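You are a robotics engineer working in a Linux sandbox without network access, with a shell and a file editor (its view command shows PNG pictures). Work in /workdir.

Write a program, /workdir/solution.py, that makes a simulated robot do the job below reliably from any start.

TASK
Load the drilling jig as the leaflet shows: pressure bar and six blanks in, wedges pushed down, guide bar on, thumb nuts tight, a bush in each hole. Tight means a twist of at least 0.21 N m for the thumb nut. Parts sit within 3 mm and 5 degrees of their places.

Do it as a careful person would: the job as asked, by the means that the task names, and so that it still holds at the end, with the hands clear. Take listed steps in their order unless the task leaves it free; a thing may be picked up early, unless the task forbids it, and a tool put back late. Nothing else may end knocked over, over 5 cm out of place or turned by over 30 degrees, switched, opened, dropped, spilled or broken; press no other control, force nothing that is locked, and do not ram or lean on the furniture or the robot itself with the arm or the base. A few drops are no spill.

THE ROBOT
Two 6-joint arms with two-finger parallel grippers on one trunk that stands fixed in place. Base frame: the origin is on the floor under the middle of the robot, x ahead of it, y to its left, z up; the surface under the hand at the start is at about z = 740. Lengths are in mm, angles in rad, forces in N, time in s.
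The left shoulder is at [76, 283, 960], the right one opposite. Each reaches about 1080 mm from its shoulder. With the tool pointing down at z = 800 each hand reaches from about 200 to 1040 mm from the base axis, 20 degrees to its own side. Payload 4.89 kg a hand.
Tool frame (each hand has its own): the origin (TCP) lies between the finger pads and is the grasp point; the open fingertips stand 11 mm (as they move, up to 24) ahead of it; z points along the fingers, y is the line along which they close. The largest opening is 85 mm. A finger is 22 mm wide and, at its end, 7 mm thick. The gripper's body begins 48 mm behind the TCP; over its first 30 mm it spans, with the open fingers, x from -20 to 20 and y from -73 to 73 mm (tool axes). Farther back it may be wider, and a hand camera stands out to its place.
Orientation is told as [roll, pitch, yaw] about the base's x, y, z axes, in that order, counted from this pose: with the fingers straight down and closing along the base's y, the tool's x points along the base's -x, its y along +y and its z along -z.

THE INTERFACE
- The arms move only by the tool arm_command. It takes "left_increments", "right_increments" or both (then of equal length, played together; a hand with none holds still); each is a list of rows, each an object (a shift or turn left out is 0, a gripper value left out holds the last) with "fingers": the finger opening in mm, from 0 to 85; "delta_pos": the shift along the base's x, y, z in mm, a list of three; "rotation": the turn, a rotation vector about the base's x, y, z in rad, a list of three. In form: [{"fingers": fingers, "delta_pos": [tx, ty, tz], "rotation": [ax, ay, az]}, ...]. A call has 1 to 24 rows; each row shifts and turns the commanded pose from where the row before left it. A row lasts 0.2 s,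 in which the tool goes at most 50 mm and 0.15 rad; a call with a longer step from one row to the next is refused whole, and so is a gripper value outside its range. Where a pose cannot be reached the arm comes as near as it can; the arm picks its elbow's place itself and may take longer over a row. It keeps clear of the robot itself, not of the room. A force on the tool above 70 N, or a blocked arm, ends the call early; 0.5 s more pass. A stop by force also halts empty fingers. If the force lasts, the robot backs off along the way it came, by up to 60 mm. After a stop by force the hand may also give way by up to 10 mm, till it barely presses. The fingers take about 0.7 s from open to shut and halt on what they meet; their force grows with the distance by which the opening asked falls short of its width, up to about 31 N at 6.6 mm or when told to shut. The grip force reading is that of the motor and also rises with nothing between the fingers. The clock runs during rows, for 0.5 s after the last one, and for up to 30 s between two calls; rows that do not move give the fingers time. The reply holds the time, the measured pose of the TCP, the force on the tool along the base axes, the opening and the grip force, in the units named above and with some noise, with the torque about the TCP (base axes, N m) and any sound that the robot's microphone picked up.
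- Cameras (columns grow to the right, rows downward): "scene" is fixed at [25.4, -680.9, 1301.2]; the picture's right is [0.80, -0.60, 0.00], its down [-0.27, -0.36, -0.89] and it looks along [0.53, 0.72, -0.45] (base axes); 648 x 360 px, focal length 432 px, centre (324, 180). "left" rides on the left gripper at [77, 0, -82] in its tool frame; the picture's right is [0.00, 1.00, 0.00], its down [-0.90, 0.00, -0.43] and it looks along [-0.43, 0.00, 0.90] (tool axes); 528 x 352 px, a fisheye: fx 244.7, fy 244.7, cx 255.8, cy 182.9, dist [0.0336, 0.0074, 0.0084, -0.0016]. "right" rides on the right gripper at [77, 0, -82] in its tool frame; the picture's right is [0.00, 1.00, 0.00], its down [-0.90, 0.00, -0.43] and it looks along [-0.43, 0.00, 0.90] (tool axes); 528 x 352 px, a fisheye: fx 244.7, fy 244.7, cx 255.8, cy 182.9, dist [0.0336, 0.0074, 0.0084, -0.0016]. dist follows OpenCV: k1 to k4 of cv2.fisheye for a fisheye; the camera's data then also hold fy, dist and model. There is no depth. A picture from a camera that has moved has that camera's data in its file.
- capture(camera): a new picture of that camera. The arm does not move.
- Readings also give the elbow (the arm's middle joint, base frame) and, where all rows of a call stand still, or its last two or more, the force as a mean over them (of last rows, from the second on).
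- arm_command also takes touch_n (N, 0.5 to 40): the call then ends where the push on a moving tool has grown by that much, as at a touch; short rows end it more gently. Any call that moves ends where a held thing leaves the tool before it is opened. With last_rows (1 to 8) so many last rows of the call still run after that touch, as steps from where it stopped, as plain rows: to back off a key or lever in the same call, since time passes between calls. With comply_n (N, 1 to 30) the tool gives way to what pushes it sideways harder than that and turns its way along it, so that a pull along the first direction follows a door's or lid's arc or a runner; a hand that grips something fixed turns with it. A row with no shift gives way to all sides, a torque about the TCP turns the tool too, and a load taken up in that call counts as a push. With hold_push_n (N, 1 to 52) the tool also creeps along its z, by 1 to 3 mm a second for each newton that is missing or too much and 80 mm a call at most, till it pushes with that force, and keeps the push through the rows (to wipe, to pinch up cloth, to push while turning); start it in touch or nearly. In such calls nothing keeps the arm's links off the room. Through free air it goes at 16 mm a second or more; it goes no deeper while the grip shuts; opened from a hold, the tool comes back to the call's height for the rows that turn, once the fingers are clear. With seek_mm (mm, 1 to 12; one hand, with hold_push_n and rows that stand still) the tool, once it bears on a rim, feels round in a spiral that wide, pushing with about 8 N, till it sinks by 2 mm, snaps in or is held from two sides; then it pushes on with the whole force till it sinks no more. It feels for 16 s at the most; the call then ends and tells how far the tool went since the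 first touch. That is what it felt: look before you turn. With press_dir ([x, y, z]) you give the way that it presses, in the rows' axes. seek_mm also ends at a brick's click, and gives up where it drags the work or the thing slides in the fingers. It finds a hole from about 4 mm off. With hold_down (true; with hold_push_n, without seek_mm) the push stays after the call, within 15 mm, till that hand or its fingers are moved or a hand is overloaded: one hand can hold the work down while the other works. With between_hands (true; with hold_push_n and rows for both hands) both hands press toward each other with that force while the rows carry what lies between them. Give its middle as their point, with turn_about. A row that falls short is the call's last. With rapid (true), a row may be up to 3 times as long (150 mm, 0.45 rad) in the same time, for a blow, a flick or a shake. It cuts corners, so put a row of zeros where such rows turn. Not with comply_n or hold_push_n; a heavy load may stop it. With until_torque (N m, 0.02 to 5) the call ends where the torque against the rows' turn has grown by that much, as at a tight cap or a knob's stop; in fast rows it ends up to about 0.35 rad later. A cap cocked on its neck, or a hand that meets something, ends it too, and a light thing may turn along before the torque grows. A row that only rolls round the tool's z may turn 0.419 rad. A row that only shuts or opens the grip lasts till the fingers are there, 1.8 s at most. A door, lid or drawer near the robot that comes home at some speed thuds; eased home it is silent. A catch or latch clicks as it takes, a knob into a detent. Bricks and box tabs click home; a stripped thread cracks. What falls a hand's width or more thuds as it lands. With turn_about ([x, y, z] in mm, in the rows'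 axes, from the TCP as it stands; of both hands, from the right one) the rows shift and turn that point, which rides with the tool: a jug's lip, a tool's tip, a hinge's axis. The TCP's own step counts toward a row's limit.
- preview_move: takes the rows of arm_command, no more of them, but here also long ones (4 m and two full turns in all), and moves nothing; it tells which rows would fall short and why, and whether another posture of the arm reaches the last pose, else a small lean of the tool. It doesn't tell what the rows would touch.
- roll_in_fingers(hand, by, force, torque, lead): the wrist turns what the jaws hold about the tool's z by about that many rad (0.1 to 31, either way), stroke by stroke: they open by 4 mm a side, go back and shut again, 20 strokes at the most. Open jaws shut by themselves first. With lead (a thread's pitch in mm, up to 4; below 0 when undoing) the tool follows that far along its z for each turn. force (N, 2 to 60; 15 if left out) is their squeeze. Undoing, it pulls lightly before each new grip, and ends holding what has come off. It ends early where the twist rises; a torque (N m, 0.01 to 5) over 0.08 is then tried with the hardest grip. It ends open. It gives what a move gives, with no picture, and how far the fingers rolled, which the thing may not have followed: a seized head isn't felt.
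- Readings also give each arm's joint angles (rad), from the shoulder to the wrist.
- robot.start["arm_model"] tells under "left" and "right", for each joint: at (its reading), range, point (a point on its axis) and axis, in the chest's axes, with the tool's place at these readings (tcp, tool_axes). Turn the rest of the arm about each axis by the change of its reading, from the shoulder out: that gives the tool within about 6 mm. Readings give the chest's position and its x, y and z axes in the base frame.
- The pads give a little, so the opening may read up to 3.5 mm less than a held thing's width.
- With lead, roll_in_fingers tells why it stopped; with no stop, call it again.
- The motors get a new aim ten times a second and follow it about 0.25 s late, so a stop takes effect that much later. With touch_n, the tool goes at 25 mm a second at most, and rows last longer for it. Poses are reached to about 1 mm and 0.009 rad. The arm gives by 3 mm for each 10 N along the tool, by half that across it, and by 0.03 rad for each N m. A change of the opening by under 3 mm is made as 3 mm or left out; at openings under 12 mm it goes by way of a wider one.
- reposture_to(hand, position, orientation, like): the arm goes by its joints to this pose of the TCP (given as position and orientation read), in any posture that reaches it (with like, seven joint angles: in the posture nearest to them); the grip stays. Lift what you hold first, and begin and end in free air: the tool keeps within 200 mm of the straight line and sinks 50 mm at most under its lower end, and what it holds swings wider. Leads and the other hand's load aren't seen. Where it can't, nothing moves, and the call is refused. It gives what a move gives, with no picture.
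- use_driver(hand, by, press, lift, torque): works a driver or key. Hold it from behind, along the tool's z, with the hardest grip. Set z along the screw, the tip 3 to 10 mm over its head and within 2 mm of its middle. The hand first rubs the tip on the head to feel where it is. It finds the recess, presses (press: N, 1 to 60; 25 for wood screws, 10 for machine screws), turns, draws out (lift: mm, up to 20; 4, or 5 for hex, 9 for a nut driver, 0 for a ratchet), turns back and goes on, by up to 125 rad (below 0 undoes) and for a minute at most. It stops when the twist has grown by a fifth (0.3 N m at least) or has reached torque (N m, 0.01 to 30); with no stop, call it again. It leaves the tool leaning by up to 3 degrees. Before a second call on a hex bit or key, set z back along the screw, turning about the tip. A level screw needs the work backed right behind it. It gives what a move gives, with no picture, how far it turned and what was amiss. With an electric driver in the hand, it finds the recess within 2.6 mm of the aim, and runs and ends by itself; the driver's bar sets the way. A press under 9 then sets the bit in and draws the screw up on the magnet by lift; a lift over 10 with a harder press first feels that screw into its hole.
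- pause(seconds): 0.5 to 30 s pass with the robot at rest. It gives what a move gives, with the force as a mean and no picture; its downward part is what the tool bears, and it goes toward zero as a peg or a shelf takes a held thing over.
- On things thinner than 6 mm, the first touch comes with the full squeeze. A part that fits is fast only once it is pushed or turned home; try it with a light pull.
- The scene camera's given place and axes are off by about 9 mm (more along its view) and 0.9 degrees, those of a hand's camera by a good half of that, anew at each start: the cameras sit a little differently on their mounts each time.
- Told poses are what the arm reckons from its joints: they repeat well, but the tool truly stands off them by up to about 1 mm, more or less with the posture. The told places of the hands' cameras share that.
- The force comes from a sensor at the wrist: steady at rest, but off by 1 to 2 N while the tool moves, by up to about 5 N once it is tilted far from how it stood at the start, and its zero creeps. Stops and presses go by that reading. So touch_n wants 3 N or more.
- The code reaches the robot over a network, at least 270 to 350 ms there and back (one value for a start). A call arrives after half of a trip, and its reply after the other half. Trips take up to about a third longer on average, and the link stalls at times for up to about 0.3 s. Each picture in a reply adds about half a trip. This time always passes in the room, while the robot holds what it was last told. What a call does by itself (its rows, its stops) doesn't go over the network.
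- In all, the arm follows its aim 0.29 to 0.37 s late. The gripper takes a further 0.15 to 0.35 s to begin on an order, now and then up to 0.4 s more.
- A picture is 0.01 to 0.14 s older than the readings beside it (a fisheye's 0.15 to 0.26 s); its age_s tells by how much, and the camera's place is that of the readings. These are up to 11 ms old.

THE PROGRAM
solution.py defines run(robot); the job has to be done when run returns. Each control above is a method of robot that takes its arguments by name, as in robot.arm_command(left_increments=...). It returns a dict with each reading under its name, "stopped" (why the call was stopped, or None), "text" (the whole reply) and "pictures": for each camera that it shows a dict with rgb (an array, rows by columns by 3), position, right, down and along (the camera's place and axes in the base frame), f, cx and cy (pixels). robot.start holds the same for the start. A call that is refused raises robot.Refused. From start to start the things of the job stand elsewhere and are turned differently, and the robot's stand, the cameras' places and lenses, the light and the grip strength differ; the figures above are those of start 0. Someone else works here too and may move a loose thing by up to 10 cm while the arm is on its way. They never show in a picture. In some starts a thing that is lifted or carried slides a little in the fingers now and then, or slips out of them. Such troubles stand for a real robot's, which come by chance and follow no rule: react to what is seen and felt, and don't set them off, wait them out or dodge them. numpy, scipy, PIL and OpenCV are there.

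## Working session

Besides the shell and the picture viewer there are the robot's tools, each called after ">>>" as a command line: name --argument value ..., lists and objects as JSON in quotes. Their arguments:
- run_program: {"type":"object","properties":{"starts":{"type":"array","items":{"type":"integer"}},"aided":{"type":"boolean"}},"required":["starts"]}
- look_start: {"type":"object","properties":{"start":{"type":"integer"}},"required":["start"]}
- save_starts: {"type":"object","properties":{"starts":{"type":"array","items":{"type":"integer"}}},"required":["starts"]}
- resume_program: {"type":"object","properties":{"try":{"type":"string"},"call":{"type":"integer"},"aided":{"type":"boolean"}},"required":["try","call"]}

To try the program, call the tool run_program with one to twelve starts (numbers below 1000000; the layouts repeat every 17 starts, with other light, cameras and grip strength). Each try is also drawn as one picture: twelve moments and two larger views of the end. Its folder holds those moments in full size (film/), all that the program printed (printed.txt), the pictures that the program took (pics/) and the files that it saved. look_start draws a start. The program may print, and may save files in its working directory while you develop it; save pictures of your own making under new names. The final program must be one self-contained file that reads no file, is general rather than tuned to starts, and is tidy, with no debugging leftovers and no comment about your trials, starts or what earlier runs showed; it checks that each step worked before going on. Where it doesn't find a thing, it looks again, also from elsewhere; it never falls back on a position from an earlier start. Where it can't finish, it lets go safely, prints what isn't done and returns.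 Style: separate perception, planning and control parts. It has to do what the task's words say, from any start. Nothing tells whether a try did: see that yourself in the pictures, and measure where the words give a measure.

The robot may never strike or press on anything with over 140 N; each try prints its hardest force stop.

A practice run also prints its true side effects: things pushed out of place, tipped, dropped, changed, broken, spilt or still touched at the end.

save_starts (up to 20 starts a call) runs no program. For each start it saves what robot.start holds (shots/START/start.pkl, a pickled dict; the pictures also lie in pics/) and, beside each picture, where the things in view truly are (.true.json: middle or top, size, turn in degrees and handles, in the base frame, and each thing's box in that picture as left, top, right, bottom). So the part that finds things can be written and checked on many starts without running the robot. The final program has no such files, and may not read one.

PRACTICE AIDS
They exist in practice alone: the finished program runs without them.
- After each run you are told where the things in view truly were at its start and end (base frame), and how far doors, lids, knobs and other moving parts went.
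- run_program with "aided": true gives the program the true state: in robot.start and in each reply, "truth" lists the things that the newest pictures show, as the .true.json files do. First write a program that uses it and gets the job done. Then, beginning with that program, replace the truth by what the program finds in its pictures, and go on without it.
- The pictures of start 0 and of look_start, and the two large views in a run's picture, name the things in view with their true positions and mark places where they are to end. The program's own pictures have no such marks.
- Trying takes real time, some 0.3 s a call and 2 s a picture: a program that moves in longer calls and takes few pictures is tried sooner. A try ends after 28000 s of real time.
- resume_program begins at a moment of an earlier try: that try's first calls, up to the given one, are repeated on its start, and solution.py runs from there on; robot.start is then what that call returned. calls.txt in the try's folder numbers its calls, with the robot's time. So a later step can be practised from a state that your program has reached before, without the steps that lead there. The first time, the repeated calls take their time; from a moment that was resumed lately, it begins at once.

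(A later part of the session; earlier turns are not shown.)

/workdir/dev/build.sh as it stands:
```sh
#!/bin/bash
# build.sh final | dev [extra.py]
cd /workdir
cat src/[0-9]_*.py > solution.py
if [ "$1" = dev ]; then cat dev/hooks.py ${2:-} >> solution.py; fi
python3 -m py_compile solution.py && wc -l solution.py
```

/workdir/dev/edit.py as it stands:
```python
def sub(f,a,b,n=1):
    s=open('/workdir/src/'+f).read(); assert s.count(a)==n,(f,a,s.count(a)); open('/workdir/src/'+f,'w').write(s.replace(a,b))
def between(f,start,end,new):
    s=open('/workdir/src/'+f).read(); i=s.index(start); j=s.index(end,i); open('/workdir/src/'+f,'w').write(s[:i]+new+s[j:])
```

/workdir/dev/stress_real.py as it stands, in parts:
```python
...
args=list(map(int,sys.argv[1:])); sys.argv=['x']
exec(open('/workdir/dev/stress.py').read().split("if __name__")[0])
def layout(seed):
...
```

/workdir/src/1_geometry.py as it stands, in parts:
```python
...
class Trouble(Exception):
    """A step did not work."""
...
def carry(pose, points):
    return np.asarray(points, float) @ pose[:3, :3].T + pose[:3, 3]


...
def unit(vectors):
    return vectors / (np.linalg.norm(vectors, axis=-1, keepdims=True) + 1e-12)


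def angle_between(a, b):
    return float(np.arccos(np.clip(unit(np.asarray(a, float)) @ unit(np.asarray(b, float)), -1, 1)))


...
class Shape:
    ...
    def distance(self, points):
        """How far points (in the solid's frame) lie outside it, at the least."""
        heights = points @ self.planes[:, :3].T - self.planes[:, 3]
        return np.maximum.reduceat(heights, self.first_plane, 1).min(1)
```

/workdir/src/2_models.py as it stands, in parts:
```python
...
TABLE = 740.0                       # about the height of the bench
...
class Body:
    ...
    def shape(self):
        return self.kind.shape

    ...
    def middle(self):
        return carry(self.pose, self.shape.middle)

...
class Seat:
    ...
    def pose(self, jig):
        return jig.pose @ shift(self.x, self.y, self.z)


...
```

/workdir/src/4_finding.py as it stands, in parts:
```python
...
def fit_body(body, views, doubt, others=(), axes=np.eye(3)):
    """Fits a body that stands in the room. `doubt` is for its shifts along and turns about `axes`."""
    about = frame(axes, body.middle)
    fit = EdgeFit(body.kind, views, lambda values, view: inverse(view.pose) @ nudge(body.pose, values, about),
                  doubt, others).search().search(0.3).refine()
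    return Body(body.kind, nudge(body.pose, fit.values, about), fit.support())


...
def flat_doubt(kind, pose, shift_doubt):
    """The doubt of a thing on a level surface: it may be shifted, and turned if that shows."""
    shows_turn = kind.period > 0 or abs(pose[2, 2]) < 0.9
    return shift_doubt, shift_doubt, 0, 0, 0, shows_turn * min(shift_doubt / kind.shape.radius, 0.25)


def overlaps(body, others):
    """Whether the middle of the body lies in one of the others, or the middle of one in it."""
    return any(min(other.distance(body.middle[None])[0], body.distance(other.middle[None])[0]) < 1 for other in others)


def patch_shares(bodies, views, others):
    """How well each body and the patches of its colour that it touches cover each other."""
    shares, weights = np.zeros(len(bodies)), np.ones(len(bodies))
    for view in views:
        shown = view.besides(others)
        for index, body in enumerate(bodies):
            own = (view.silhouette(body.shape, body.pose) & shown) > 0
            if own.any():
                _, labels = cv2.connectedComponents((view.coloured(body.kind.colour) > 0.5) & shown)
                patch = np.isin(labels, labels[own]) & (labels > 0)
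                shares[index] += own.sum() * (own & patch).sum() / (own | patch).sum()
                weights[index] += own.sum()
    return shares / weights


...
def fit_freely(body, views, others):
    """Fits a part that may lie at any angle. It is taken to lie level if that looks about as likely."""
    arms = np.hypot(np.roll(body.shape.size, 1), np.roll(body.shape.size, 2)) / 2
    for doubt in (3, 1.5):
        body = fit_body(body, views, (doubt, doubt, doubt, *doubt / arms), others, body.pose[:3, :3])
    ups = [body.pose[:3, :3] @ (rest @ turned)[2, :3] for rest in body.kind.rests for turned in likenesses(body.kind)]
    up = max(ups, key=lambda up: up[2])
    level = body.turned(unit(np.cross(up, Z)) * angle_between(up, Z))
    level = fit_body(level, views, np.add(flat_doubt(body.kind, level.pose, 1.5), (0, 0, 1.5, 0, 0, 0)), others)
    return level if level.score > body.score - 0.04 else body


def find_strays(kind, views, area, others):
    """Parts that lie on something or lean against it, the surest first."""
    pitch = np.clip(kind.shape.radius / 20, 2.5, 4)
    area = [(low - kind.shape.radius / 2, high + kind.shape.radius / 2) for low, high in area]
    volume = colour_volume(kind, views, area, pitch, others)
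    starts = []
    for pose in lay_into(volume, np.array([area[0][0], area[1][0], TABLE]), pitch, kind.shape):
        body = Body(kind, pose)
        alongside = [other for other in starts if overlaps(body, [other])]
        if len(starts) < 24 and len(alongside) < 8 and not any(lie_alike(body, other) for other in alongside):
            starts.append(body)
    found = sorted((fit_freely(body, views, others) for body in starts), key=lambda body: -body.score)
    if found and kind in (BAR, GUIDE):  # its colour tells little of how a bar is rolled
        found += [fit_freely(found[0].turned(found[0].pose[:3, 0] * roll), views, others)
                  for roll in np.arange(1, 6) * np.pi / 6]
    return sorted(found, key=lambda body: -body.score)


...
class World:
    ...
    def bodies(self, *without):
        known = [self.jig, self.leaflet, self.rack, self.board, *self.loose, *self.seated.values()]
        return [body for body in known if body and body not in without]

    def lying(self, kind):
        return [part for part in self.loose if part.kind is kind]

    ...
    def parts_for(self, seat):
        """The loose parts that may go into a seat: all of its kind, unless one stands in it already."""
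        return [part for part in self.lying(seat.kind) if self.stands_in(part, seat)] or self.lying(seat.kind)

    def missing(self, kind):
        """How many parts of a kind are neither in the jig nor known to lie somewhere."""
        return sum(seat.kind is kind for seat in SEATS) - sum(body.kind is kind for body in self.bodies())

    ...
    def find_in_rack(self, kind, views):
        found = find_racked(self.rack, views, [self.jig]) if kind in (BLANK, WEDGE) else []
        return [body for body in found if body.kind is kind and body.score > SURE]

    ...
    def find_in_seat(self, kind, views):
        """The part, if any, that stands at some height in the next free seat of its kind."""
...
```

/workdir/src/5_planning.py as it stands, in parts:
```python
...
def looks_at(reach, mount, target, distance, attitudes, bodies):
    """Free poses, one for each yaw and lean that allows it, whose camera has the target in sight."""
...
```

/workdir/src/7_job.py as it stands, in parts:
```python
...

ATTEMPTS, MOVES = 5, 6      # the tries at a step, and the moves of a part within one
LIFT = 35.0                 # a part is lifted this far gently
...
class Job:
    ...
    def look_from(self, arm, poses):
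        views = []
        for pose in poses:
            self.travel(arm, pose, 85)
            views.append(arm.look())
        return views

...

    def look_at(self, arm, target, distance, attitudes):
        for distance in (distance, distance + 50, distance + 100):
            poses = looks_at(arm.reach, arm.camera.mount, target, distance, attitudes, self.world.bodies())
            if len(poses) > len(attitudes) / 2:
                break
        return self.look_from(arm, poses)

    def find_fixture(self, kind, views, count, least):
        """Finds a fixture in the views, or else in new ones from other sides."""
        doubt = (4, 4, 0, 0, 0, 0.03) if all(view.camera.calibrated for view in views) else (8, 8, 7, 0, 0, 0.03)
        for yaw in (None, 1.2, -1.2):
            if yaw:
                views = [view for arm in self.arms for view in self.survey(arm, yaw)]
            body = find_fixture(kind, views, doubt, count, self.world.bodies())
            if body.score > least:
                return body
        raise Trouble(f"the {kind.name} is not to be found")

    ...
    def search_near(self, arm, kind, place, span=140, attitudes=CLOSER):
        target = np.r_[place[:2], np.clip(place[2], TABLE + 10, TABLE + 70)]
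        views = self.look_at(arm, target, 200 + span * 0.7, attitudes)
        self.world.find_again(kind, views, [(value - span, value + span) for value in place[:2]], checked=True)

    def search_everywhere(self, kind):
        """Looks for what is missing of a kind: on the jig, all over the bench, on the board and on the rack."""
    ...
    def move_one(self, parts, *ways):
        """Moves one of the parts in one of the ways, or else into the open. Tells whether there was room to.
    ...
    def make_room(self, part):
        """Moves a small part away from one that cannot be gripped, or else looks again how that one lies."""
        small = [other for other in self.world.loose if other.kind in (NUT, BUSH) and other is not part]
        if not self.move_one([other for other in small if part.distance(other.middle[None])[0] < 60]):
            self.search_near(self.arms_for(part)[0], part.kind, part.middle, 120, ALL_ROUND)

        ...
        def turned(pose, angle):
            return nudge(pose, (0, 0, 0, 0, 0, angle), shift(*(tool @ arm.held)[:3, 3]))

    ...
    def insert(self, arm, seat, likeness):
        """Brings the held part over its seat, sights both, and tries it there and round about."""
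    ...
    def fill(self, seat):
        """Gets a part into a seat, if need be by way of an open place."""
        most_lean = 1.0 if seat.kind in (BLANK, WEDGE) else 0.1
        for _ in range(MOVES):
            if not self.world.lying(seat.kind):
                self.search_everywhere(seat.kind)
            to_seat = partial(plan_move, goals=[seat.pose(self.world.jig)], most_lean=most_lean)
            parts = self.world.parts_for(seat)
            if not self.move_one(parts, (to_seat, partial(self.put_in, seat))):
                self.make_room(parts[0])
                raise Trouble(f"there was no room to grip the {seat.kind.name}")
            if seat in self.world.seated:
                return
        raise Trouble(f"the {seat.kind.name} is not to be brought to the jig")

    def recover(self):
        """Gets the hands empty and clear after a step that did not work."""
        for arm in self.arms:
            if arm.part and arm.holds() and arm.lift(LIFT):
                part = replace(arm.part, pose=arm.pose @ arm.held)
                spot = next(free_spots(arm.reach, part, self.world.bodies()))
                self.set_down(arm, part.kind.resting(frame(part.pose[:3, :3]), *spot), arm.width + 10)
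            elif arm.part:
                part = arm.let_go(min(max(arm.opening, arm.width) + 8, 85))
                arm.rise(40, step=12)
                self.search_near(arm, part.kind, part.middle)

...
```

```bash
cd /workdir; cp -r src src.bak_2115; cat > /tmp/e.py <<'EOF'
import sys; sys.path.insert(0,'/workdir/dev')
from edit import *
# 1. viewpoints
between('7_job.py','    def look_at(self','    def find_fixture(self','''    def look_at(self, arm, target, distance, attitudes):
        """Views of a target; where room is short, from farther off or with the hand leant away from the trunk."""
        poses = []
        for lean, more in itertools.product((0, -0.25, -0.5), (0, 50, 100)):
            if len(poses) <= len(attitudes) / 2:
                poses = max(poses, looks_at(arm.reach, arm.camera.mount, target, distance + more,
                                            np.add(attitudes, (0, 0, lean)), self.world.bodies()), key=len)
        return self.look_from(arm, poses)

''')
sub('7_job.py','''        views = self.look_at(arm, target, 200 + span * 0.7, attitudes)
''','''        views = self.look_at(arm, target, 200 + span * 0.7, attitudes)
        if not views:
            raise Trouble(f"there is no place from which to look for the {kind.name}")
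''')
sub('7_job.py','ATTEMPTS, MOVES = 5, 6 ','ATTEMPTS, MOVES = 8, 6 ')
# 4. fill
between('7_job.py','''        for _ in range(MOVES):
            if not self.world.lying(seat.kind):''','    def recover(self)','''        for _ in range(MOVES):
            if seat in self.world.seated:
                break
            if not self.world.lying(seat.kind):
                self.search_everywhere(seat.kind)
            to_seat = partial(plan_move, goals=[seat.pose(self.world.jig)], most_lean=most_lean)
            parts = self.world.parts_for(seat)
            if not self.move_one(parts, (to_seat, partial(self.put_in, seat))):
                self.make_room(parts[0])
                raise Trouble(f"there was no room to grip the {seat.kind.name}")
        if seat not in self.world.seated:
            raise Trouble(f"the {seat.kind.name} is not to be brought to the jig")

''')
# 3. strays
between('4_finding.py','def overlaps(body','def patch_shares','''def overlaps(body, others, margin=1):
    """Whether the middle of the body lies in one of the others, or the middle of one in it, give or take the margin."""
    return any(min(other.distance(body.middle[None])[0], body.distance(other.middle[None])[0]) < margin
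               for other in others)


''')
between('4_finding.py','''    level = body.turned(unit(np.cross(up, Z))''','def find_strays','''    level = body.turned(unit(np.cross(up, Z)) * angle_between(up, Z))
    gap = carry(level.pose, level.shape.corners)[:, 2].min() - TABLE
    if gap < 4:
        level.pose[2, 3] -= gap
    level = fit_body(level, views, np.add(flat_doubt(body.kind, level.pose, 1.5), (0, 0, 1.5 * (gap >= 4), 0, 0, 0)), others)
    return level if level.score > body.score - 0.04 else body


''')
EOF
python3 /tmp/e.py; grep -n "def fit_freely" -A16 src/4_finding.py
```

```text
206:def fit_freely(body, views, others):
207-    """Fits a part that may lie at any angle. It is taken to lie level if that looks about as likely."""
208-    arms = np.hypot(np.roll(body.shape.size, 1), np.roll(body.shape.size, 2)) / 2
209-    for doubt in (3, 1.5):
210-        body = fit_body(body, views, (doubt, doubt, doubt, *doubt / arms), others, body.pose[:3, :3])
211-    ups = [body.pose[:3, :3] @ (rest @ turned)[2, :3] for rest in body.kind.rests for turned in likenesses(body.kind)]
212-    up = max(ups, key=lambda up: up[2])
213-    level = body.turned(unit(np.cross(up, Z)) * angle_between(up, Z))
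214-    gap = carry(level.pose, level.shape.corners)[:, 2].min() - TABLE
215-    if gap < 4:
216-        level.pose[2, 3] -= gap
217-    level = fit_body(level, views, np.add(flat_doubt(body.kind, level.pose, 1.5), (0, 0, 1.5 * (gap >= 4), 0, 0, 0)), others)
218-    return level if level.score > body.score - 0.04 else body
219-
220-
221-def find_strays(kind, views, area, others):
222-    """Parts that lie on something or lean against it, the surest first."""
```

```bash
cd /workdir; cat > /tmp/e.py <<'EOF'
import sys; sys.path.insert(0,'/workdir/dev')
from edit import *
between('4_finding.py','''    gap = carry(level.pose''','def find_strays','''    level = fit_body(level, views, np.add(flat_doubt(body.kind, level.pose, 1.5), (0, 0, 1.5, 0, 0, 0)), others)
    return level if level.score > body.score - 0.04 else body


''')
between('4_finding.py','''        found.sort(key=lambda body: -body.score)
        for body in self.find_in_seat''','''            if self.missing(kind) and not taken''','''        housed = self.find_in_seat(kind, views) + self.find_in_rack(kind, views)
        for body in sorted(housed + found, key=lambda body: (not overlaps(body, housed), -body.score)):
            taken = overlaps(body, [part for part in self.loose if part not in light], margin=5)
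''')
EOF
python3 /tmp/e.py; diff src.bak_2115/4_finding.py src/4_finding.py; dev/build.sh dev
```

```text
124,126c124,127
< def overlaps(body, others):
<     """Whether the middle of the body lies in one of the others, or the middle of one in it."""
<     return any(min(other.distance(body.middle[None])[0], body.distance(other.middle[None])[0]) < 1 for other in others)
---
> def overlaps(body, others, margin=1):
>     """Whether the middle of the body lies in one of the others, or the middle of one in it, give or take the margin."""
>     return any(min(other.distance(body.middle[None])[0], body.distance(other.middle[None])[0]) < margin
>                for other in others)
314,316c315,317
<         found.sort(key=lambda body: -body.score)
<         for body in self.find_in_seat(kind, views) + self.find_in_rack(kind, views) + found:
<             taken = overlaps(body, [part for part in self.loose if part not in light])
---
>         housed = self.find_in_seat(kind, views) + self.find_in_rack(kind, views)
>         for body in sorted(housed + found, key=lambda body: (not overlaps(body, housed), -body.score)):
>             taken = overlaps(body, [part for part in self.loose if part not in light], margin=5)
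2072 solution.py
```

>>> run_program --starts '[206,215,222,136,137,138,139,140]' --aided true

```text
start 206: the program ran to its end; ended at 1413 s after 446 calls; force stops 0; side effects: none; picture: runs/064_start206/film.png
truly, at the start (base frame, mm): pressure bar middle [542.0, -80.0, 765.0], turned 41.0 degrees; guide bar middle [628.0, -287.0, 748.0], turned 178.0 degrees; slat blank middle [536.0, 120.0, 806.0], turned -61.0 degrees; slat blank middle [578.0, 143.0, 806.0], turned -61.0 degrees; slat blank middle [620.0, 167.0, 806.0], turned -61.0 degrees; slat blank middle [661.0, 190.0, 806.0], turned -61.0 degrees; slat blank middle [647.0, 118.0, 806.0], turned -61.0 degrees; slat blank middle [689.0, 141.0, 806.0], turned -61.0 degrees; clamping wedge middle [563.0, 71.0, 786.0], turned -61.0 degrees; clamping wedge middle [605.0, 94.0, 786.0], turned -61.0 degrees; drill bush middle [518.0, -218.0, 753.0], turned 158.0 degrees; drill bush middle [420.0, -360.0, 753.0], turned 153.0 degrees; drill bush middle [806.0, -524.0, 753.0], turned 44.0 degrees; drill bush middle [846.0, -205.0, 753.0], turned 27.0 degrees; drill bush middle [564.0, -392.0, 753.0], turned 63.0 degrees; drill bush middle [550.0, -463.0, 753.0], turned 161.0 degrees
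truly, at the end (base frame, mm): pressure bar middle [717.0, -80.0, 785.0], turned 90.0 degrees; guide bar middle [739.0, -81.0, 888.0], turned -90.0 degrees; slat blank middle [738.0, -131.0, 820.0], turned -90.0 degrees; slat blank middle [738.0, -165.0, 820.0], turned -90.0 degrees; slat blank middle [738.0, -63.0, 820.0], turned -90.0 degrees; slat blank middle [738.0, 5.0, 820.0], turned -90.0 degrees; slat blank middle [738.0, -29.0, 820.0], turned -90.0 degrees; slat blank middle [738.0, -97.0, 820.0], turned -90.0 degrees; clamping wedge middle [703.0, -131.0, 806.0], turned -90.0 degrees; clamping wedge middle [703.0, -29.0, 806.0], turned -90.0 degrees; drill bush middle [739.0, -98.0, 894.0], turned -125.0 degrees; drill bush middle [739.0, -131.0, 894.0], turned -146.0 degrees; drill bush middle [739.0, -166.0, 894.0], turned -45.0 degrees; drill bush middle [739.0, -29.0, 894.0], turned 27.0 degrees; drill bush middle [739.0, -64.0, 894.0], turned 123.0 degrees; drill bush middle [739.0, 5.0, 894.0], turned 153.0 degrees
446 end; cpu 94 seated 18

start 215: the program ran to its end; ended at 1363 s after 418 calls; force stops 0; side effects: none; picture: runs/064_start215/film.png
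truly, at the start (base frame, mm): pressure bar middle [452.0, 140.0, 765.0], turned -70.0 degrees; guide bar middle [678.0, -190.0, 748.0], turned 0.0 degrees; slat blank middle [619.0, 286.0, 806.0], turned -79.0 degrees; slat blank middle [666.0, 295.0, 806.0], turned -79.0 degrees; slat blank middle [713.0, 304.0, 806.0], turned -79.0 degrees; slat blank middle [761.0, 313.0, 806.0], turned -79.0 degrees; slat blank middle [724.0, 249.0, 806.0], turned -79.0 degrees; slat blank middle [771.0, 258.0, 806.0], turned -79.0 degrees; clamping wedge middle [630.0, 231.0, 786.0], turned -79.0 degrees; clamping wedge middle [677.0, 240.0, 786.0], turned -79.0 degrees; drill bush middle [569.0, -433.0, 753.0], turned 49.0 degrees; drill bush middle [445.0, -267.0, 753.0], turned 5.0 degrees; drill bush middle [477.0, -90.0, 753.0], turned -61.0 degrees; drill bush middle [809.0, -127.0, 753.0], turned 29.0 degrees; drill bush middle [535.0, -302.0, 753.0], turned 131.0 degrees; drill bush middle [403.0, -172.0, 753.0], turned -19.0 degrees
truly, at the end (base frame, mm): pressure bar middle [667.0, 19.0, 785.0], turned -90.0 degrees; guide bar middle [687.0, 20.0, 888.0], turned 90.0 degrees; slat blank middle [688.0, -65.0, 820.0], turned -90.0 degrees; slat blank middle [688.0, 3.0, 820.0], turned -90.0 degrees; slat blank middle [688.0, 37.0, 820.0], turned -90.0 degrees; slat blank middle [688.0, 71.0, 820.0], turned -90.0 degrees; slat blank middle [688.0, -31.0, 820.0], turned -90.0 degrees; slat blank middle [688.0, 105.0, 820.0], turned -90.0 degrees; clamping wedge middle [653.0, -31.0, 806.0], turned -90.0 degrees; clamping wedge middle [653.0, 71.0, 806.0], turned -90.0 degrees; drill bush middle [688.0, 105.0, 894.0], turned 40.0 degrees; drill bush middle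 [688.0, -65.0, 894.0], turned 58.0 degrees; drill bush middle [687.0, 71.0, 894.0], turned -31.0 degrees; drill bush middle [688.0, 3.0, 894.0], turned 49.0 degrees; drill bush middle [687.0, 37.0, 894.0], turned 170.0 degrees; drill bush middle [687.0, -31.0, 894.0], turned 40.0 degrees
222 trouble: the right hand does not hold the guide bar as it should
418 end; cpu 95 seated 18

start 222: the program ran to its end; ended at 1543 s after 497 calls; force stops 0; side effects: none; picture: runs/064_start222/film.png
truly, at the start (base frame, mm): pressure bar middle [596.0, -21.0, 765.0], turned -91.0 degrees; guide bar middle [509.0, -52.0, 748.0], turned 99.0 degrees; slat blank middle [507.0, 229.0, 806.0], turned -70.0 degrees; slat blank middle [552.0, 246.0, 806.0], turned -70.0 degrees; slat blank middle [597.0, 262.0, 806.0], turned -70.0 degrees; slat blank middle [642.0, 279.0, 806.0], turned -70.0 degrees; slat blank middle [616.0, 210.0, 806.0], turned -70.0 degrees; slat blank middle [661.0, 227.0, 806.0], turned -70.0 degrees; clamping wedge middle [526.0, 176.0, 786.0], turned -70.0 degrees; clamping wedge middle [571.0, 193.0, 786.0], turned -70.0 degrees; drill bush middle [604.0, -229.0, 753.0], turned -17.0 degrees; drill bush middle [823.0, -454.0, 753.0], turned -144.0 degrees; drill bush middle [803.0, -253.0, 748.0], turned -116.0 degrees; drill bush middle [494.0, -315.0, 753.0], turned 61.0 degrees; drill bush middle [839.0, 41.0, 753.0], turned -21.0 degrees; drill bush middle [546.0, -333.0, 753.0], turned -94.0 degrees
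truly, at the end (base frame, mm): pressure bar middle [717.0, -31.0, 785.0], turned -90.0 degrees; guide bar middle [737.0, -31.0, 888.0], turned 90.0 degrees; slat blank middle [738.0, -47.0, 820.0], turned -90.0 degrees; slat blank middle [738.0, -115.0, 820.0], turned -90.0 degrees; slat blank middle [738.0, 21.0, 820.0], turned -90.0 degrees; slat blank middle [738.0, 55.0, 820.0], turned -90.0 degrees; slat blank middle [738.0, -13.0, 820.0], turned -90.0 degrees; slat blank middle [738.0, -81.0, 820.0], turned -90.0 degrees; clamping wedge middle [703.0, 21.0, 806.0], turned -90.0 degrees; clamping wedge middle [703.0, -82.0, 806.0], turned -90.0 degrees; drill bush middle [737.0, -13.0, 894.0], turned 51.0 degrees; drill bush middle [737.0, -81.0, 894.0], turned -56.0 degrees; drill bush middle [738.0, 54.0, 894.0], turned -48.0 degrees; drill bush middle [737.0, -47.0, 894.0], turned 139.0 degrees; drill bush middle [737.0, 21.0, 894.0], turned -130.0 degrees; drill bush middle [737.0, -115.0, 894.0], turned 52.0 degrees
287 trouble: the right hand does not hold the bush as it should
369 trouble: the right arm did not arrive: stopped in row 3 (right hand): the held thing left the tool; the commanded pose is now the measured one
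398 trouble: the right arm did not arrive: stopped in row 8 (right hand): the held thing left the tool; the commanded pose is now the measured one
497 end; cpu 109 seated 18

start 136: the program ran to its end; ended at 1387 s after 422 calls; force stops 0; side effects: none; picture: runs/064_start136/film.png
truly, at the start (base frame, mm): pressure bar middle [468.0, 87.0, 765.0], turned 129.0 degrees; guide bar middle [622.0, -195.0, 748.0], turned -4.0 degrees; slat blank middle [474.0, 284.0, 806.0], turned -88.0 degrees; slat blank middle [522.0, 286.0, 806.0], turned -88.0 degrees; slat blank middle [570.0, 288.0, 806.0], turned -88.0 degrees; slat blank middle [618.0, 290.0, 806.0], turned -88.0 degrees; slat blank middle [572.0, 232.0, 806.0], turned -88.0 degrees; slat blank middle [620.0, 234.0, 806.0], turned -88.0 degrees; clamping wedge middle [476.0, 228.0, 786.0], turned -88.0 degrees; clamping wedge middle [524.0, 230.0, 786.0], turned -88.0 degrees; drill bush middle [439.0, -156.0, 753.0], turned 138.0 degrees; drill bush middle [489.0, -317.0, 753.0], turned -161.0 degrees; drill bush middle [448.0, -48.0, 753.0], turned -61.0 degrees; drill bush middle [471.0, -99.0, 753.0], turned -25.0 degrees; drill bush middle [722.0, 66.0, 753.0], turned -86.0 degrees; drill bush middle [762.0, -309.0, 753.0], turned -112.0 degrees
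truly, at the end (base frame, mm): pressure bar middle [617.0, 19.0, 785.0], turned 90.0 degrees; guide bar middle [638.0, 20.0, 888.0], turned 90.0 degrees; slat blank middle [638.0, -65.0, 820.0], turned -90.0 degrees; slat blank middle [638.0, -31.0, 820.0], turned -90.0 degrees; slat blank middle [638.0, 37.0, 820.0], turned -90.0 degrees; slat blank middle [638.0, 105.0, 820.0], turned -90.0 degrees; slat blank middle [638.0, 71.0, 820.0], turned -90.0 degrees; slat blank middle [638.0, 3.0, 820.0], turned -90.0 degrees; clamping wedge middle [603.0, -31.0, 806.0], turned -90.0 degrees; clamping wedge middle [603.0, 71.0, 806.0], turned -90.0 degrees; drill bush middle [638.0, 3.0, 894.0], turned 158.0 degrees; drill bush middle [638.0, -31.0, 894.0], turned -53.0 degrees; drill bush middle [638.0, 37.0, 894.0], turned -41.0 degrees; drill bush middle [638.0, 71.0, 895.0], turned -7.0 degrees; drill bush middle [638.0, 105.0, 894.0], turned 134.0 degrees; drill bush middle [638.0, -65.0, 894.0], turned -56.0 degrees
422 end; cpu 85 seated 18

start 137: the program ran to its end; ended at 1386 s after 427 calls; force stops 0; side effects: none; picture: runs/064_start137/film.png
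truly, at the start (base frame, mm): pressure bar middle [596.0, -21.0, 765.0], turned -91.0 degrees; guide bar middle [509.0, -52.0, 748.0], turned 99.0 degrees; slat blank middle [507.0, 229.0, 806.0], turned -70.0 degrees; slat blank middle [552.0, 246.0, 806.0], turned -70.0 degrees; slat blank middle [597.0, 262.0, 806.0], turned -70.0 degrees; slat blank middle [642.0, 279.0, 806.0], turned -70.0 degrees; slat blank middle [616.0, 210.0, 806.0], turned -70.0 degrees; slat blank middle [661.0, 227.0, 806.0], turned -70.0 degrees; clamping wedge middle [526.0, 176.0, 786.0], turned -70.0 degrees; clamping wedge middle [571.0, 193.0, 786.0], turned -70.0 degrees; drill bush middle [604.0, -229.0, 753.0], turned -17.0 degrees; drill bush middle [823.0, -454.0, 753.0], turned -144.0 degrees; drill bush middle [803.0, -253.0, 748.0], turned -116.0 degrees; drill bush middle [494.0, -315.0, 753.0], turned 61.0 degrees; drill bush middle [839.0, 41.0, 753.0], turned -21.0 degrees; drill bush middle [546.0, -333.0, 753.0], turned -94.0 degrees
truly, at the end (base frame, mm): pressure bar middle [717.0, -31.0, 785.0], turned -90.0 degrees; guide bar middle [738.0, -30.0, 888.0], turned 90.0 degrees; slat blank middle [738.0, -81.0, 820.0], turned -90.0 degrees; slat blank middle [738.0, -115.0, 820.0], turned -90.0 degrees; slat blank middle [738.0, -13.0, 820.0], turned -90.0 degrees; slat blank middle [738.0, 55.0, 820.0], turned -90.0 degrees; slat blank middle [738.0, 21.0, 820.0], turned -90.0 degrees; slat blank middle [738.0, -47.0, 820.0], turned -90.0 degrees; clamping wedge middle [703.0, 21.0, 806.0], turned -90.0 degrees; clamping wedge middle [703.0, -81.0, 806.0], turned -90.0 degrees; drill bush middle [738.0, -13.0, 894.0], turned 51.0 degrees; drill bush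 middle [738.0, -115.0, 894.0], turned -42.0 degrees; drill bush middle [738.0, 55.0, 894.0], turned -50.0 degrees; drill bush middle [738.0, -81.0, 894.0], turned 139.0 degrees; drill bush middle [738.0, 21.0, 894.0], turned -130.0 degrees; drill bush middle [738.0, -47.0, 894.0], turned -32.0 degrees
427 end; cpu 85 seated 18

start 138: the program ran to its end; ended at 1381 s after 409 calls; force stops 0; side effects: none; picture: runs/064_start138/film.png
truly, at the start (base frame, mm): pressure bar middle [542.0, -80.0, 765.0], turned 41.0 degrees; guide bar middle [628.0, -287.0, 748.0], turned 178.0 degrees; slat blank middle [536.0, 120.0, 806.0], turned -61.0 degrees; slat blank middle [578.0, 143.0, 806.0], turned -61.0 degrees; slat blank middle [620.0, 167.0, 806.0], turned -61.0 degrees; slat blank middle [661.0, 190.0, 806.0], turned -61.0 degrees; slat blank middle [647.0, 118.0, 806.0], turned -61.0 degrees; slat blank middle [689.0, 141.0, 806.0], turned -61.0 degrees; clamping wedge middle [563.0, 71.0, 786.0], turned -61.0 degrees; clamping wedge middle [605.0, 94.0, 786.0], turned -61.0 degrees; drill bush middle [518.0, -218.0, 753.0], turned 158.0 degrees; drill bush middle [420.0, -360.0, 753.0], turned 153.0 degrees; drill bush middle [806.0, -524.0, 753.0], turned 44.0 degrees; drill bush middle [846.0, -206.0, 753.0], turned 27.0 degrees; drill bush middle [564.0, -392.0, 753.0], turned 63.0 degrees; drill bush middle [550.0, -463.0, 753.0], turned 161.0 degrees
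truly, at the end (base frame, mm): pressure bar middle [717.0, -81.0, 785.0], turned 90.0 degrees; guide bar middle [739.0, -79.0, 888.0], turned -90.0 degrees; slat blank middle [738.0, -131.0, 820.0], turned -90.0 degrees; slat blank middle [738.0, -165.0, 820.0], turned -90.0 degrees; slat blank middle [738.0, -63.0, 820.0], turned -90.0 degrees; slat blank middle [738.0, 5.0, 820.0], turned -90.0 degrees; slat blank middle [738.0, -29.0, 820.0], turned -90.0 degrees; slat blank middle [738.0, -97.0, 820.0], turned -90.0 degrees; clamping wedge middle [703.0, -131.0, 806.0], turned -90.0 degrees; clamping wedge middle [703.0, -30.0, 806.0], turned -90.0 degrees; drill bush middle [738.0, 6.0, 894.0], turned 147.0 degrees; drill bush middle [738.0, -164.0, 894.0], turned -146.0 degrees; drill bush middle [739.0, -130.0, 894.0], turned -44.0 degrees; drill bush middle [739.0, -62.0, 894.0], turned 44.0 degrees; drill bush middle [739.0, -96.0, 894.0], turned 123.0 degrees; drill bush middle [739.0, -28.0, 894.0], turned -134.0 degrees
409 end; cpu 83 seated 18

start 139: the program ran to its end; ended at 1323 s after 419 calls; force stops 0; side effects: none; picture: runs/064_start139/film.png
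truly, at the start (base frame, mm): pressure bar middle [473.0, -11.0, 765.0], turned -89.0 degrees; guide bar middle [623.0, -198.0, 748.0], turned -1.0 degrees; slat blank middle [440.0, 230.0, 806.0], turned -68.0 degrees; slat blank middle [485.0, 249.0, 806.0], turned -68.0 degrees; slat blank middle [529.0, 267.0, 806.0], turned -68.0 degrees; slat blank middle [573.0, 285.0, 806.0], turned -68.0 degrees; slat blank middle [550.0, 215.0, 806.0], turned -68.0 degrees; slat blank middle [595.0, 233.0, 806.0], turned -68.0 degrees; clamping wedge middle [461.0, 179.0, 786.0], turned -68.0 degrees; clamping wedge middle [506.0, 197.0, 786.0], turned -68.0 degrees; drill bush middle [550.0, -333.0, 753.0], turned 105.0 degrees; drill bush middle [446.0, -310.0, 753.0], turned -7.0 degrees; drill bush middle [385.0, -202.0, 753.0], turned -1.0 degrees; drill bush middle [894.0, -354.0, 753.0], turned 4.0 degrees; drill bush middle [769.0, -147.0, 753.0], turned -76.0 degrees; drill bush middle [428.0, -86.0, 753.0], turned -123.0 degrees
truly, at the end (base frame, mm): pressure bar middle [617.0, 19.0, 785.0], turned -90.0 degrees; guide bar middle [638.0, 20.0, 888.0], turned 90.0 degrees; slat blank middle [638.0, 3.0, 820.0], turned -90.0 degrees; slat blank middle [638.0, -31.0, 820.0], turned -90.0 degrees; slat blank middle [638.0, 71.0, 820.0], turned -90.0 degrees; slat blank middle [638.0, 105.0, 820.0], turned -90.0 degrees; slat blank middle [638.0, 37.0, 820.0], turned -90.0 degrees; slat blank middle [638.0, -65.0, 820.0], turned -90.0 degrees; clamping wedge middle [603.0, -32.0, 806.0], turned -90.0 degrees; clamping wedge middle [603.0, 70.0, 806.0], turned -90.0 degrees; drill bush middle [638.0, 38.0, 894.0], turned -149.0 degrees; drill bush middle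 [638.0, -30.0, 894.0], turned 43.0 degrees; drill bush middle [637.0, 106.0, 894.0], turned 29.0 degrees; drill bush middle [638.0, -64.0, 894.0], turned 46.0 degrees; drill bush middle [638.0, 71.0, 894.0], turned -37.0 degrees; drill bush middle [637.0, 3.0, 894.0], turned -111.0 degrees
419 end; cpu 84 seated 18

start 140: the program ran to its end; ended at 1357 s after 415 calls; force stops 0; side effects: none; picture: runs/064_start140/film.png
truly, at the start (base frame, mm): pressure bar middle [437.0, -106.0, 765.0], turned 178.0 degrees; guide bar middle [628.0, -240.0, 748.0], turned 0.0 degrees; slat blank middle [430.0, 261.0, 806.0], turned -85.0 degrees; slat blank middle [478.0, 264.0, 806.0], turned -85.0 degrees; slat blank middle [526.0, 268.0, 806.0], turned -85.0 degrees; slat blank middle [574.0, 272.0, 806.0], turned -85.0 degrees; slat blank middle [530.0, 213.0, 806.0], turned -85.0 degrees; slat blank middle [578.0, 216.0, 806.0], turned -85.0 degrees; clamping wedge middle [435.0, 205.0, 786.0], turned -85.0 degrees; clamping wedge middle [482.0, 209.0, 786.0], turned -85.0 degrees; drill bush middle [888.0, -325.0, 753.0], turned -24.0 degrees; drill bush middle [776.0, -189.0, 753.0], turned 153.0 degrees; drill bush middle [733.0, -149.0, 753.0], turned 138.0 degrees; drill bush middle [570.0, -404.0, 753.0], turned 79.0 degrees; drill bush middle [716.0, -22.0, 753.0], turned 136.0 degrees; drill bush middle [343.0, -254.0, 753.0], turned -73.0 degrees
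truly, at the end (base frame, mm): pressure bar middle [617.0, -30.0, 785.0], turned -90.0 degrees; guide bar middle [639.0, -31.0, 888.0], turned 90.0 degrees; slat blank middle [638.0, -47.0, 820.0], turned -90.0 degrees; slat blank middle [638.0, -115.0, 820.0], turned -90.0 degrees; slat blank middle [638.0, -13.0, 820.0], turned -90.0 degrees; slat blank middle [638.0, 55.0, 820.0], turned -90.0 degrees; slat blank middle [638.0, 21.0, 820.0], turned -90.0 degrees; slat blank middle [638.0, -81.0, 820.0], turned -90.0 degrees; clamping wedge middle [603.0, 21.0, 806.0], turned -90.0 degrees; clamping wedge middle [603.0, -82.0, 806.0], turned -90.0 degrees; drill bush middle [639.0, -116.0, 894.0], turned 26.0 degrees; drill bush middle [639.0, -48.0, 894.0], turned 172.0 degrees; drill bush middle [639.0, 20.0, 894.0], turned 57.0 degrees; drill bush middle [639.0, -82.0, 894.0], turned 50.0 degrees; drill bush middle [639.0, 54.0, 894.0], turned 148.0 degrees; drill bush middle [638.0, -14.0, 894.0], turned -33.0 degrees
415 end; cpu 82 seated 18
```

```bash
cd /workdir; awk '{n=substr($1,2)+0} n>=275 && n<=300' runs/064_start222/log.txt | grep -v "fit3" | cut -c1-220; echo ...; awk '{n=substr($1,2)+0} n>=212 && n<=235' runs/064_start215/log.txt | grep -v "fit3" | cut -c1-220
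```

```text
[275 852s]    feel True rest[ 0.7  0.2 10.5] rot[-0.  -0.1 -0.2] F[ 3.2  0.8 -0.9] w29.6
[276 857s]    ! arm_command stopped in row 3 (right hand): it sank and bears again, or is held from two sides; the commanded pose is now the measured one ['the right tool went since the first touch: [0.0, 0.0, 0.0]']
[276 857s]    seek True [ 737.5 -165.2  904.1] F[-0.4 -0.4 -0.3]
[277 923s]    ! roll_in_fingers None ['fingers rolled: 18.151', 'strokes: 7']
[277 923s]    screw False z902.0 F[-1.1 -0.6 -1.3] w44.5
[278 990s]    ! roll_in_fingers None ['fingers rolled: 15.708', 'strokes: 6']
[278 990s]    screw False z898.7 F[-1.  -0.2 -1.5] w44.8
[279 1026s]    ! roll_in_fingers the twist at the wrist rose to the torque asked for ['fingers rolled: 4.067', 'strokes: 4']
[279 1026s]    screw True z898.2 F[-1.1 -0.1 -1.6] w44.1
[281 1029s]    fit1 guide bar 0.83 d[-0.  -0.2 -0. ] r[-0.  -0.   0.1] err[-0.2  0.6  0.7] tilt0
[281 1029s]    fit1 thumb nut 0.83 d[-0.   0.2  1.2] r[ -0.   -0.  -12.8] err[  -1.2 -270.3    2. ] tilt0
[281 1029s] PLAN bush -85 right seat from [ 530. -480.  753.] cost 0.0 0.1 0.3 yaw -20>-0 slant 0>0 open 32 28
[283 1034s]    fit1 bush 0.78 d[0.2 0.8 0. ] r[0. 0. 0.] err[-0.8  0.8  0. ] tilt0
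[285 1039s]    feel False rest[-0.1  0.5 -0.6] rot[-0.3 -0.   0.1] F[-0.2 -0.2 -1.2] w31.9
[287 1042s]    ! arm_command stopped in row 7 (right hand): the held thing left the tool; the commanded pose is now the measured one []
[287 1042s] PRINT trouble: the right hand does not hold the bush as it should
[295 1060s] found bush 0.81[ 530. -478.]z1
[295 1060s]    in seat []
[295 1060s]    foreign False [ 530.3 -478.2  753. ]
[295 1060s] PLAN bush -85 right seat from [ 530.3 -478.2  753. ] cost 0.0 0.1 0.3 yaw -20>-0 slant 0>0 open 32 28
[297 1067s]    fit1 bush 0.78 d[0.1 0.3 0. ] r[0. 0. 0.] err[-0.7  0.1  0. ] tilt0
[299 1072s]    feel False rest[ 0.4 -0.5  0.4] rot[-0.1  0.   0.1] F[-0.8 -1.3 -0.9] w31.5
...
[214 535s]    press True tip 845.2 F[-1.   2.1 24. ]
[215 538s] PLAN guide bar 0 right seat from [ 678.  -190.2  748. ] cost 1.4 0.4 0.4 yaw -0>90 slant 0>0 open 44 40
[218 546s]    fit1 guide bar 0.96 d[-0.2  0.1  0. ] r[0.  0.  0.1] err[-0.2 -0.2  0. ] tilt0
[220 553s]    feel False rest[-0.2  0.1  1.2] rot[-0.2 -0.1  0. ] F[-0.4  0.2  0.8] w43.9
[222 557s]    ! arm_command stopped in row 6 (right hand): the held thing left the tool; the commanded pose is now the measured one []
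[222 557s] PRINT trouble: the right hand does not hold the guide bar as it should
[231 577s] found guide bar 0.85[ 677. -191.]z1
[231 577s]    in seat []
[231 577s]    foreign False [ 677.3 -190.8  748. ]
[231 577s] PLAN guide bar 0 right seat from [ 677.3 -190.8  748. ] cost 1.4 0.4 0.4 yaw -0>90 slant 0>0 open 44 40
[233 594s]    fit1 guide bar 0.98 d[0.  0.2 0. ] r[ 0.  0. -0.] err[-0.7 -0.6  0. ] tilt0
[235 600s]    feel False rest[ 0.3  0.6 -0.6] rot[ 0.2  0.1 -0.1] F[-0.8  0.   0.7] w44.4
```

```bash
cd /workdir; (cat dev/ex_slip.py; echo "_SLIPS={'bush':2,'thumb nut':1,'blank':1}; _FROM=0.1") > /tmp/x.py; dev/build.sh dev /tmp/x.py
```

```text
2099 solution.py
```

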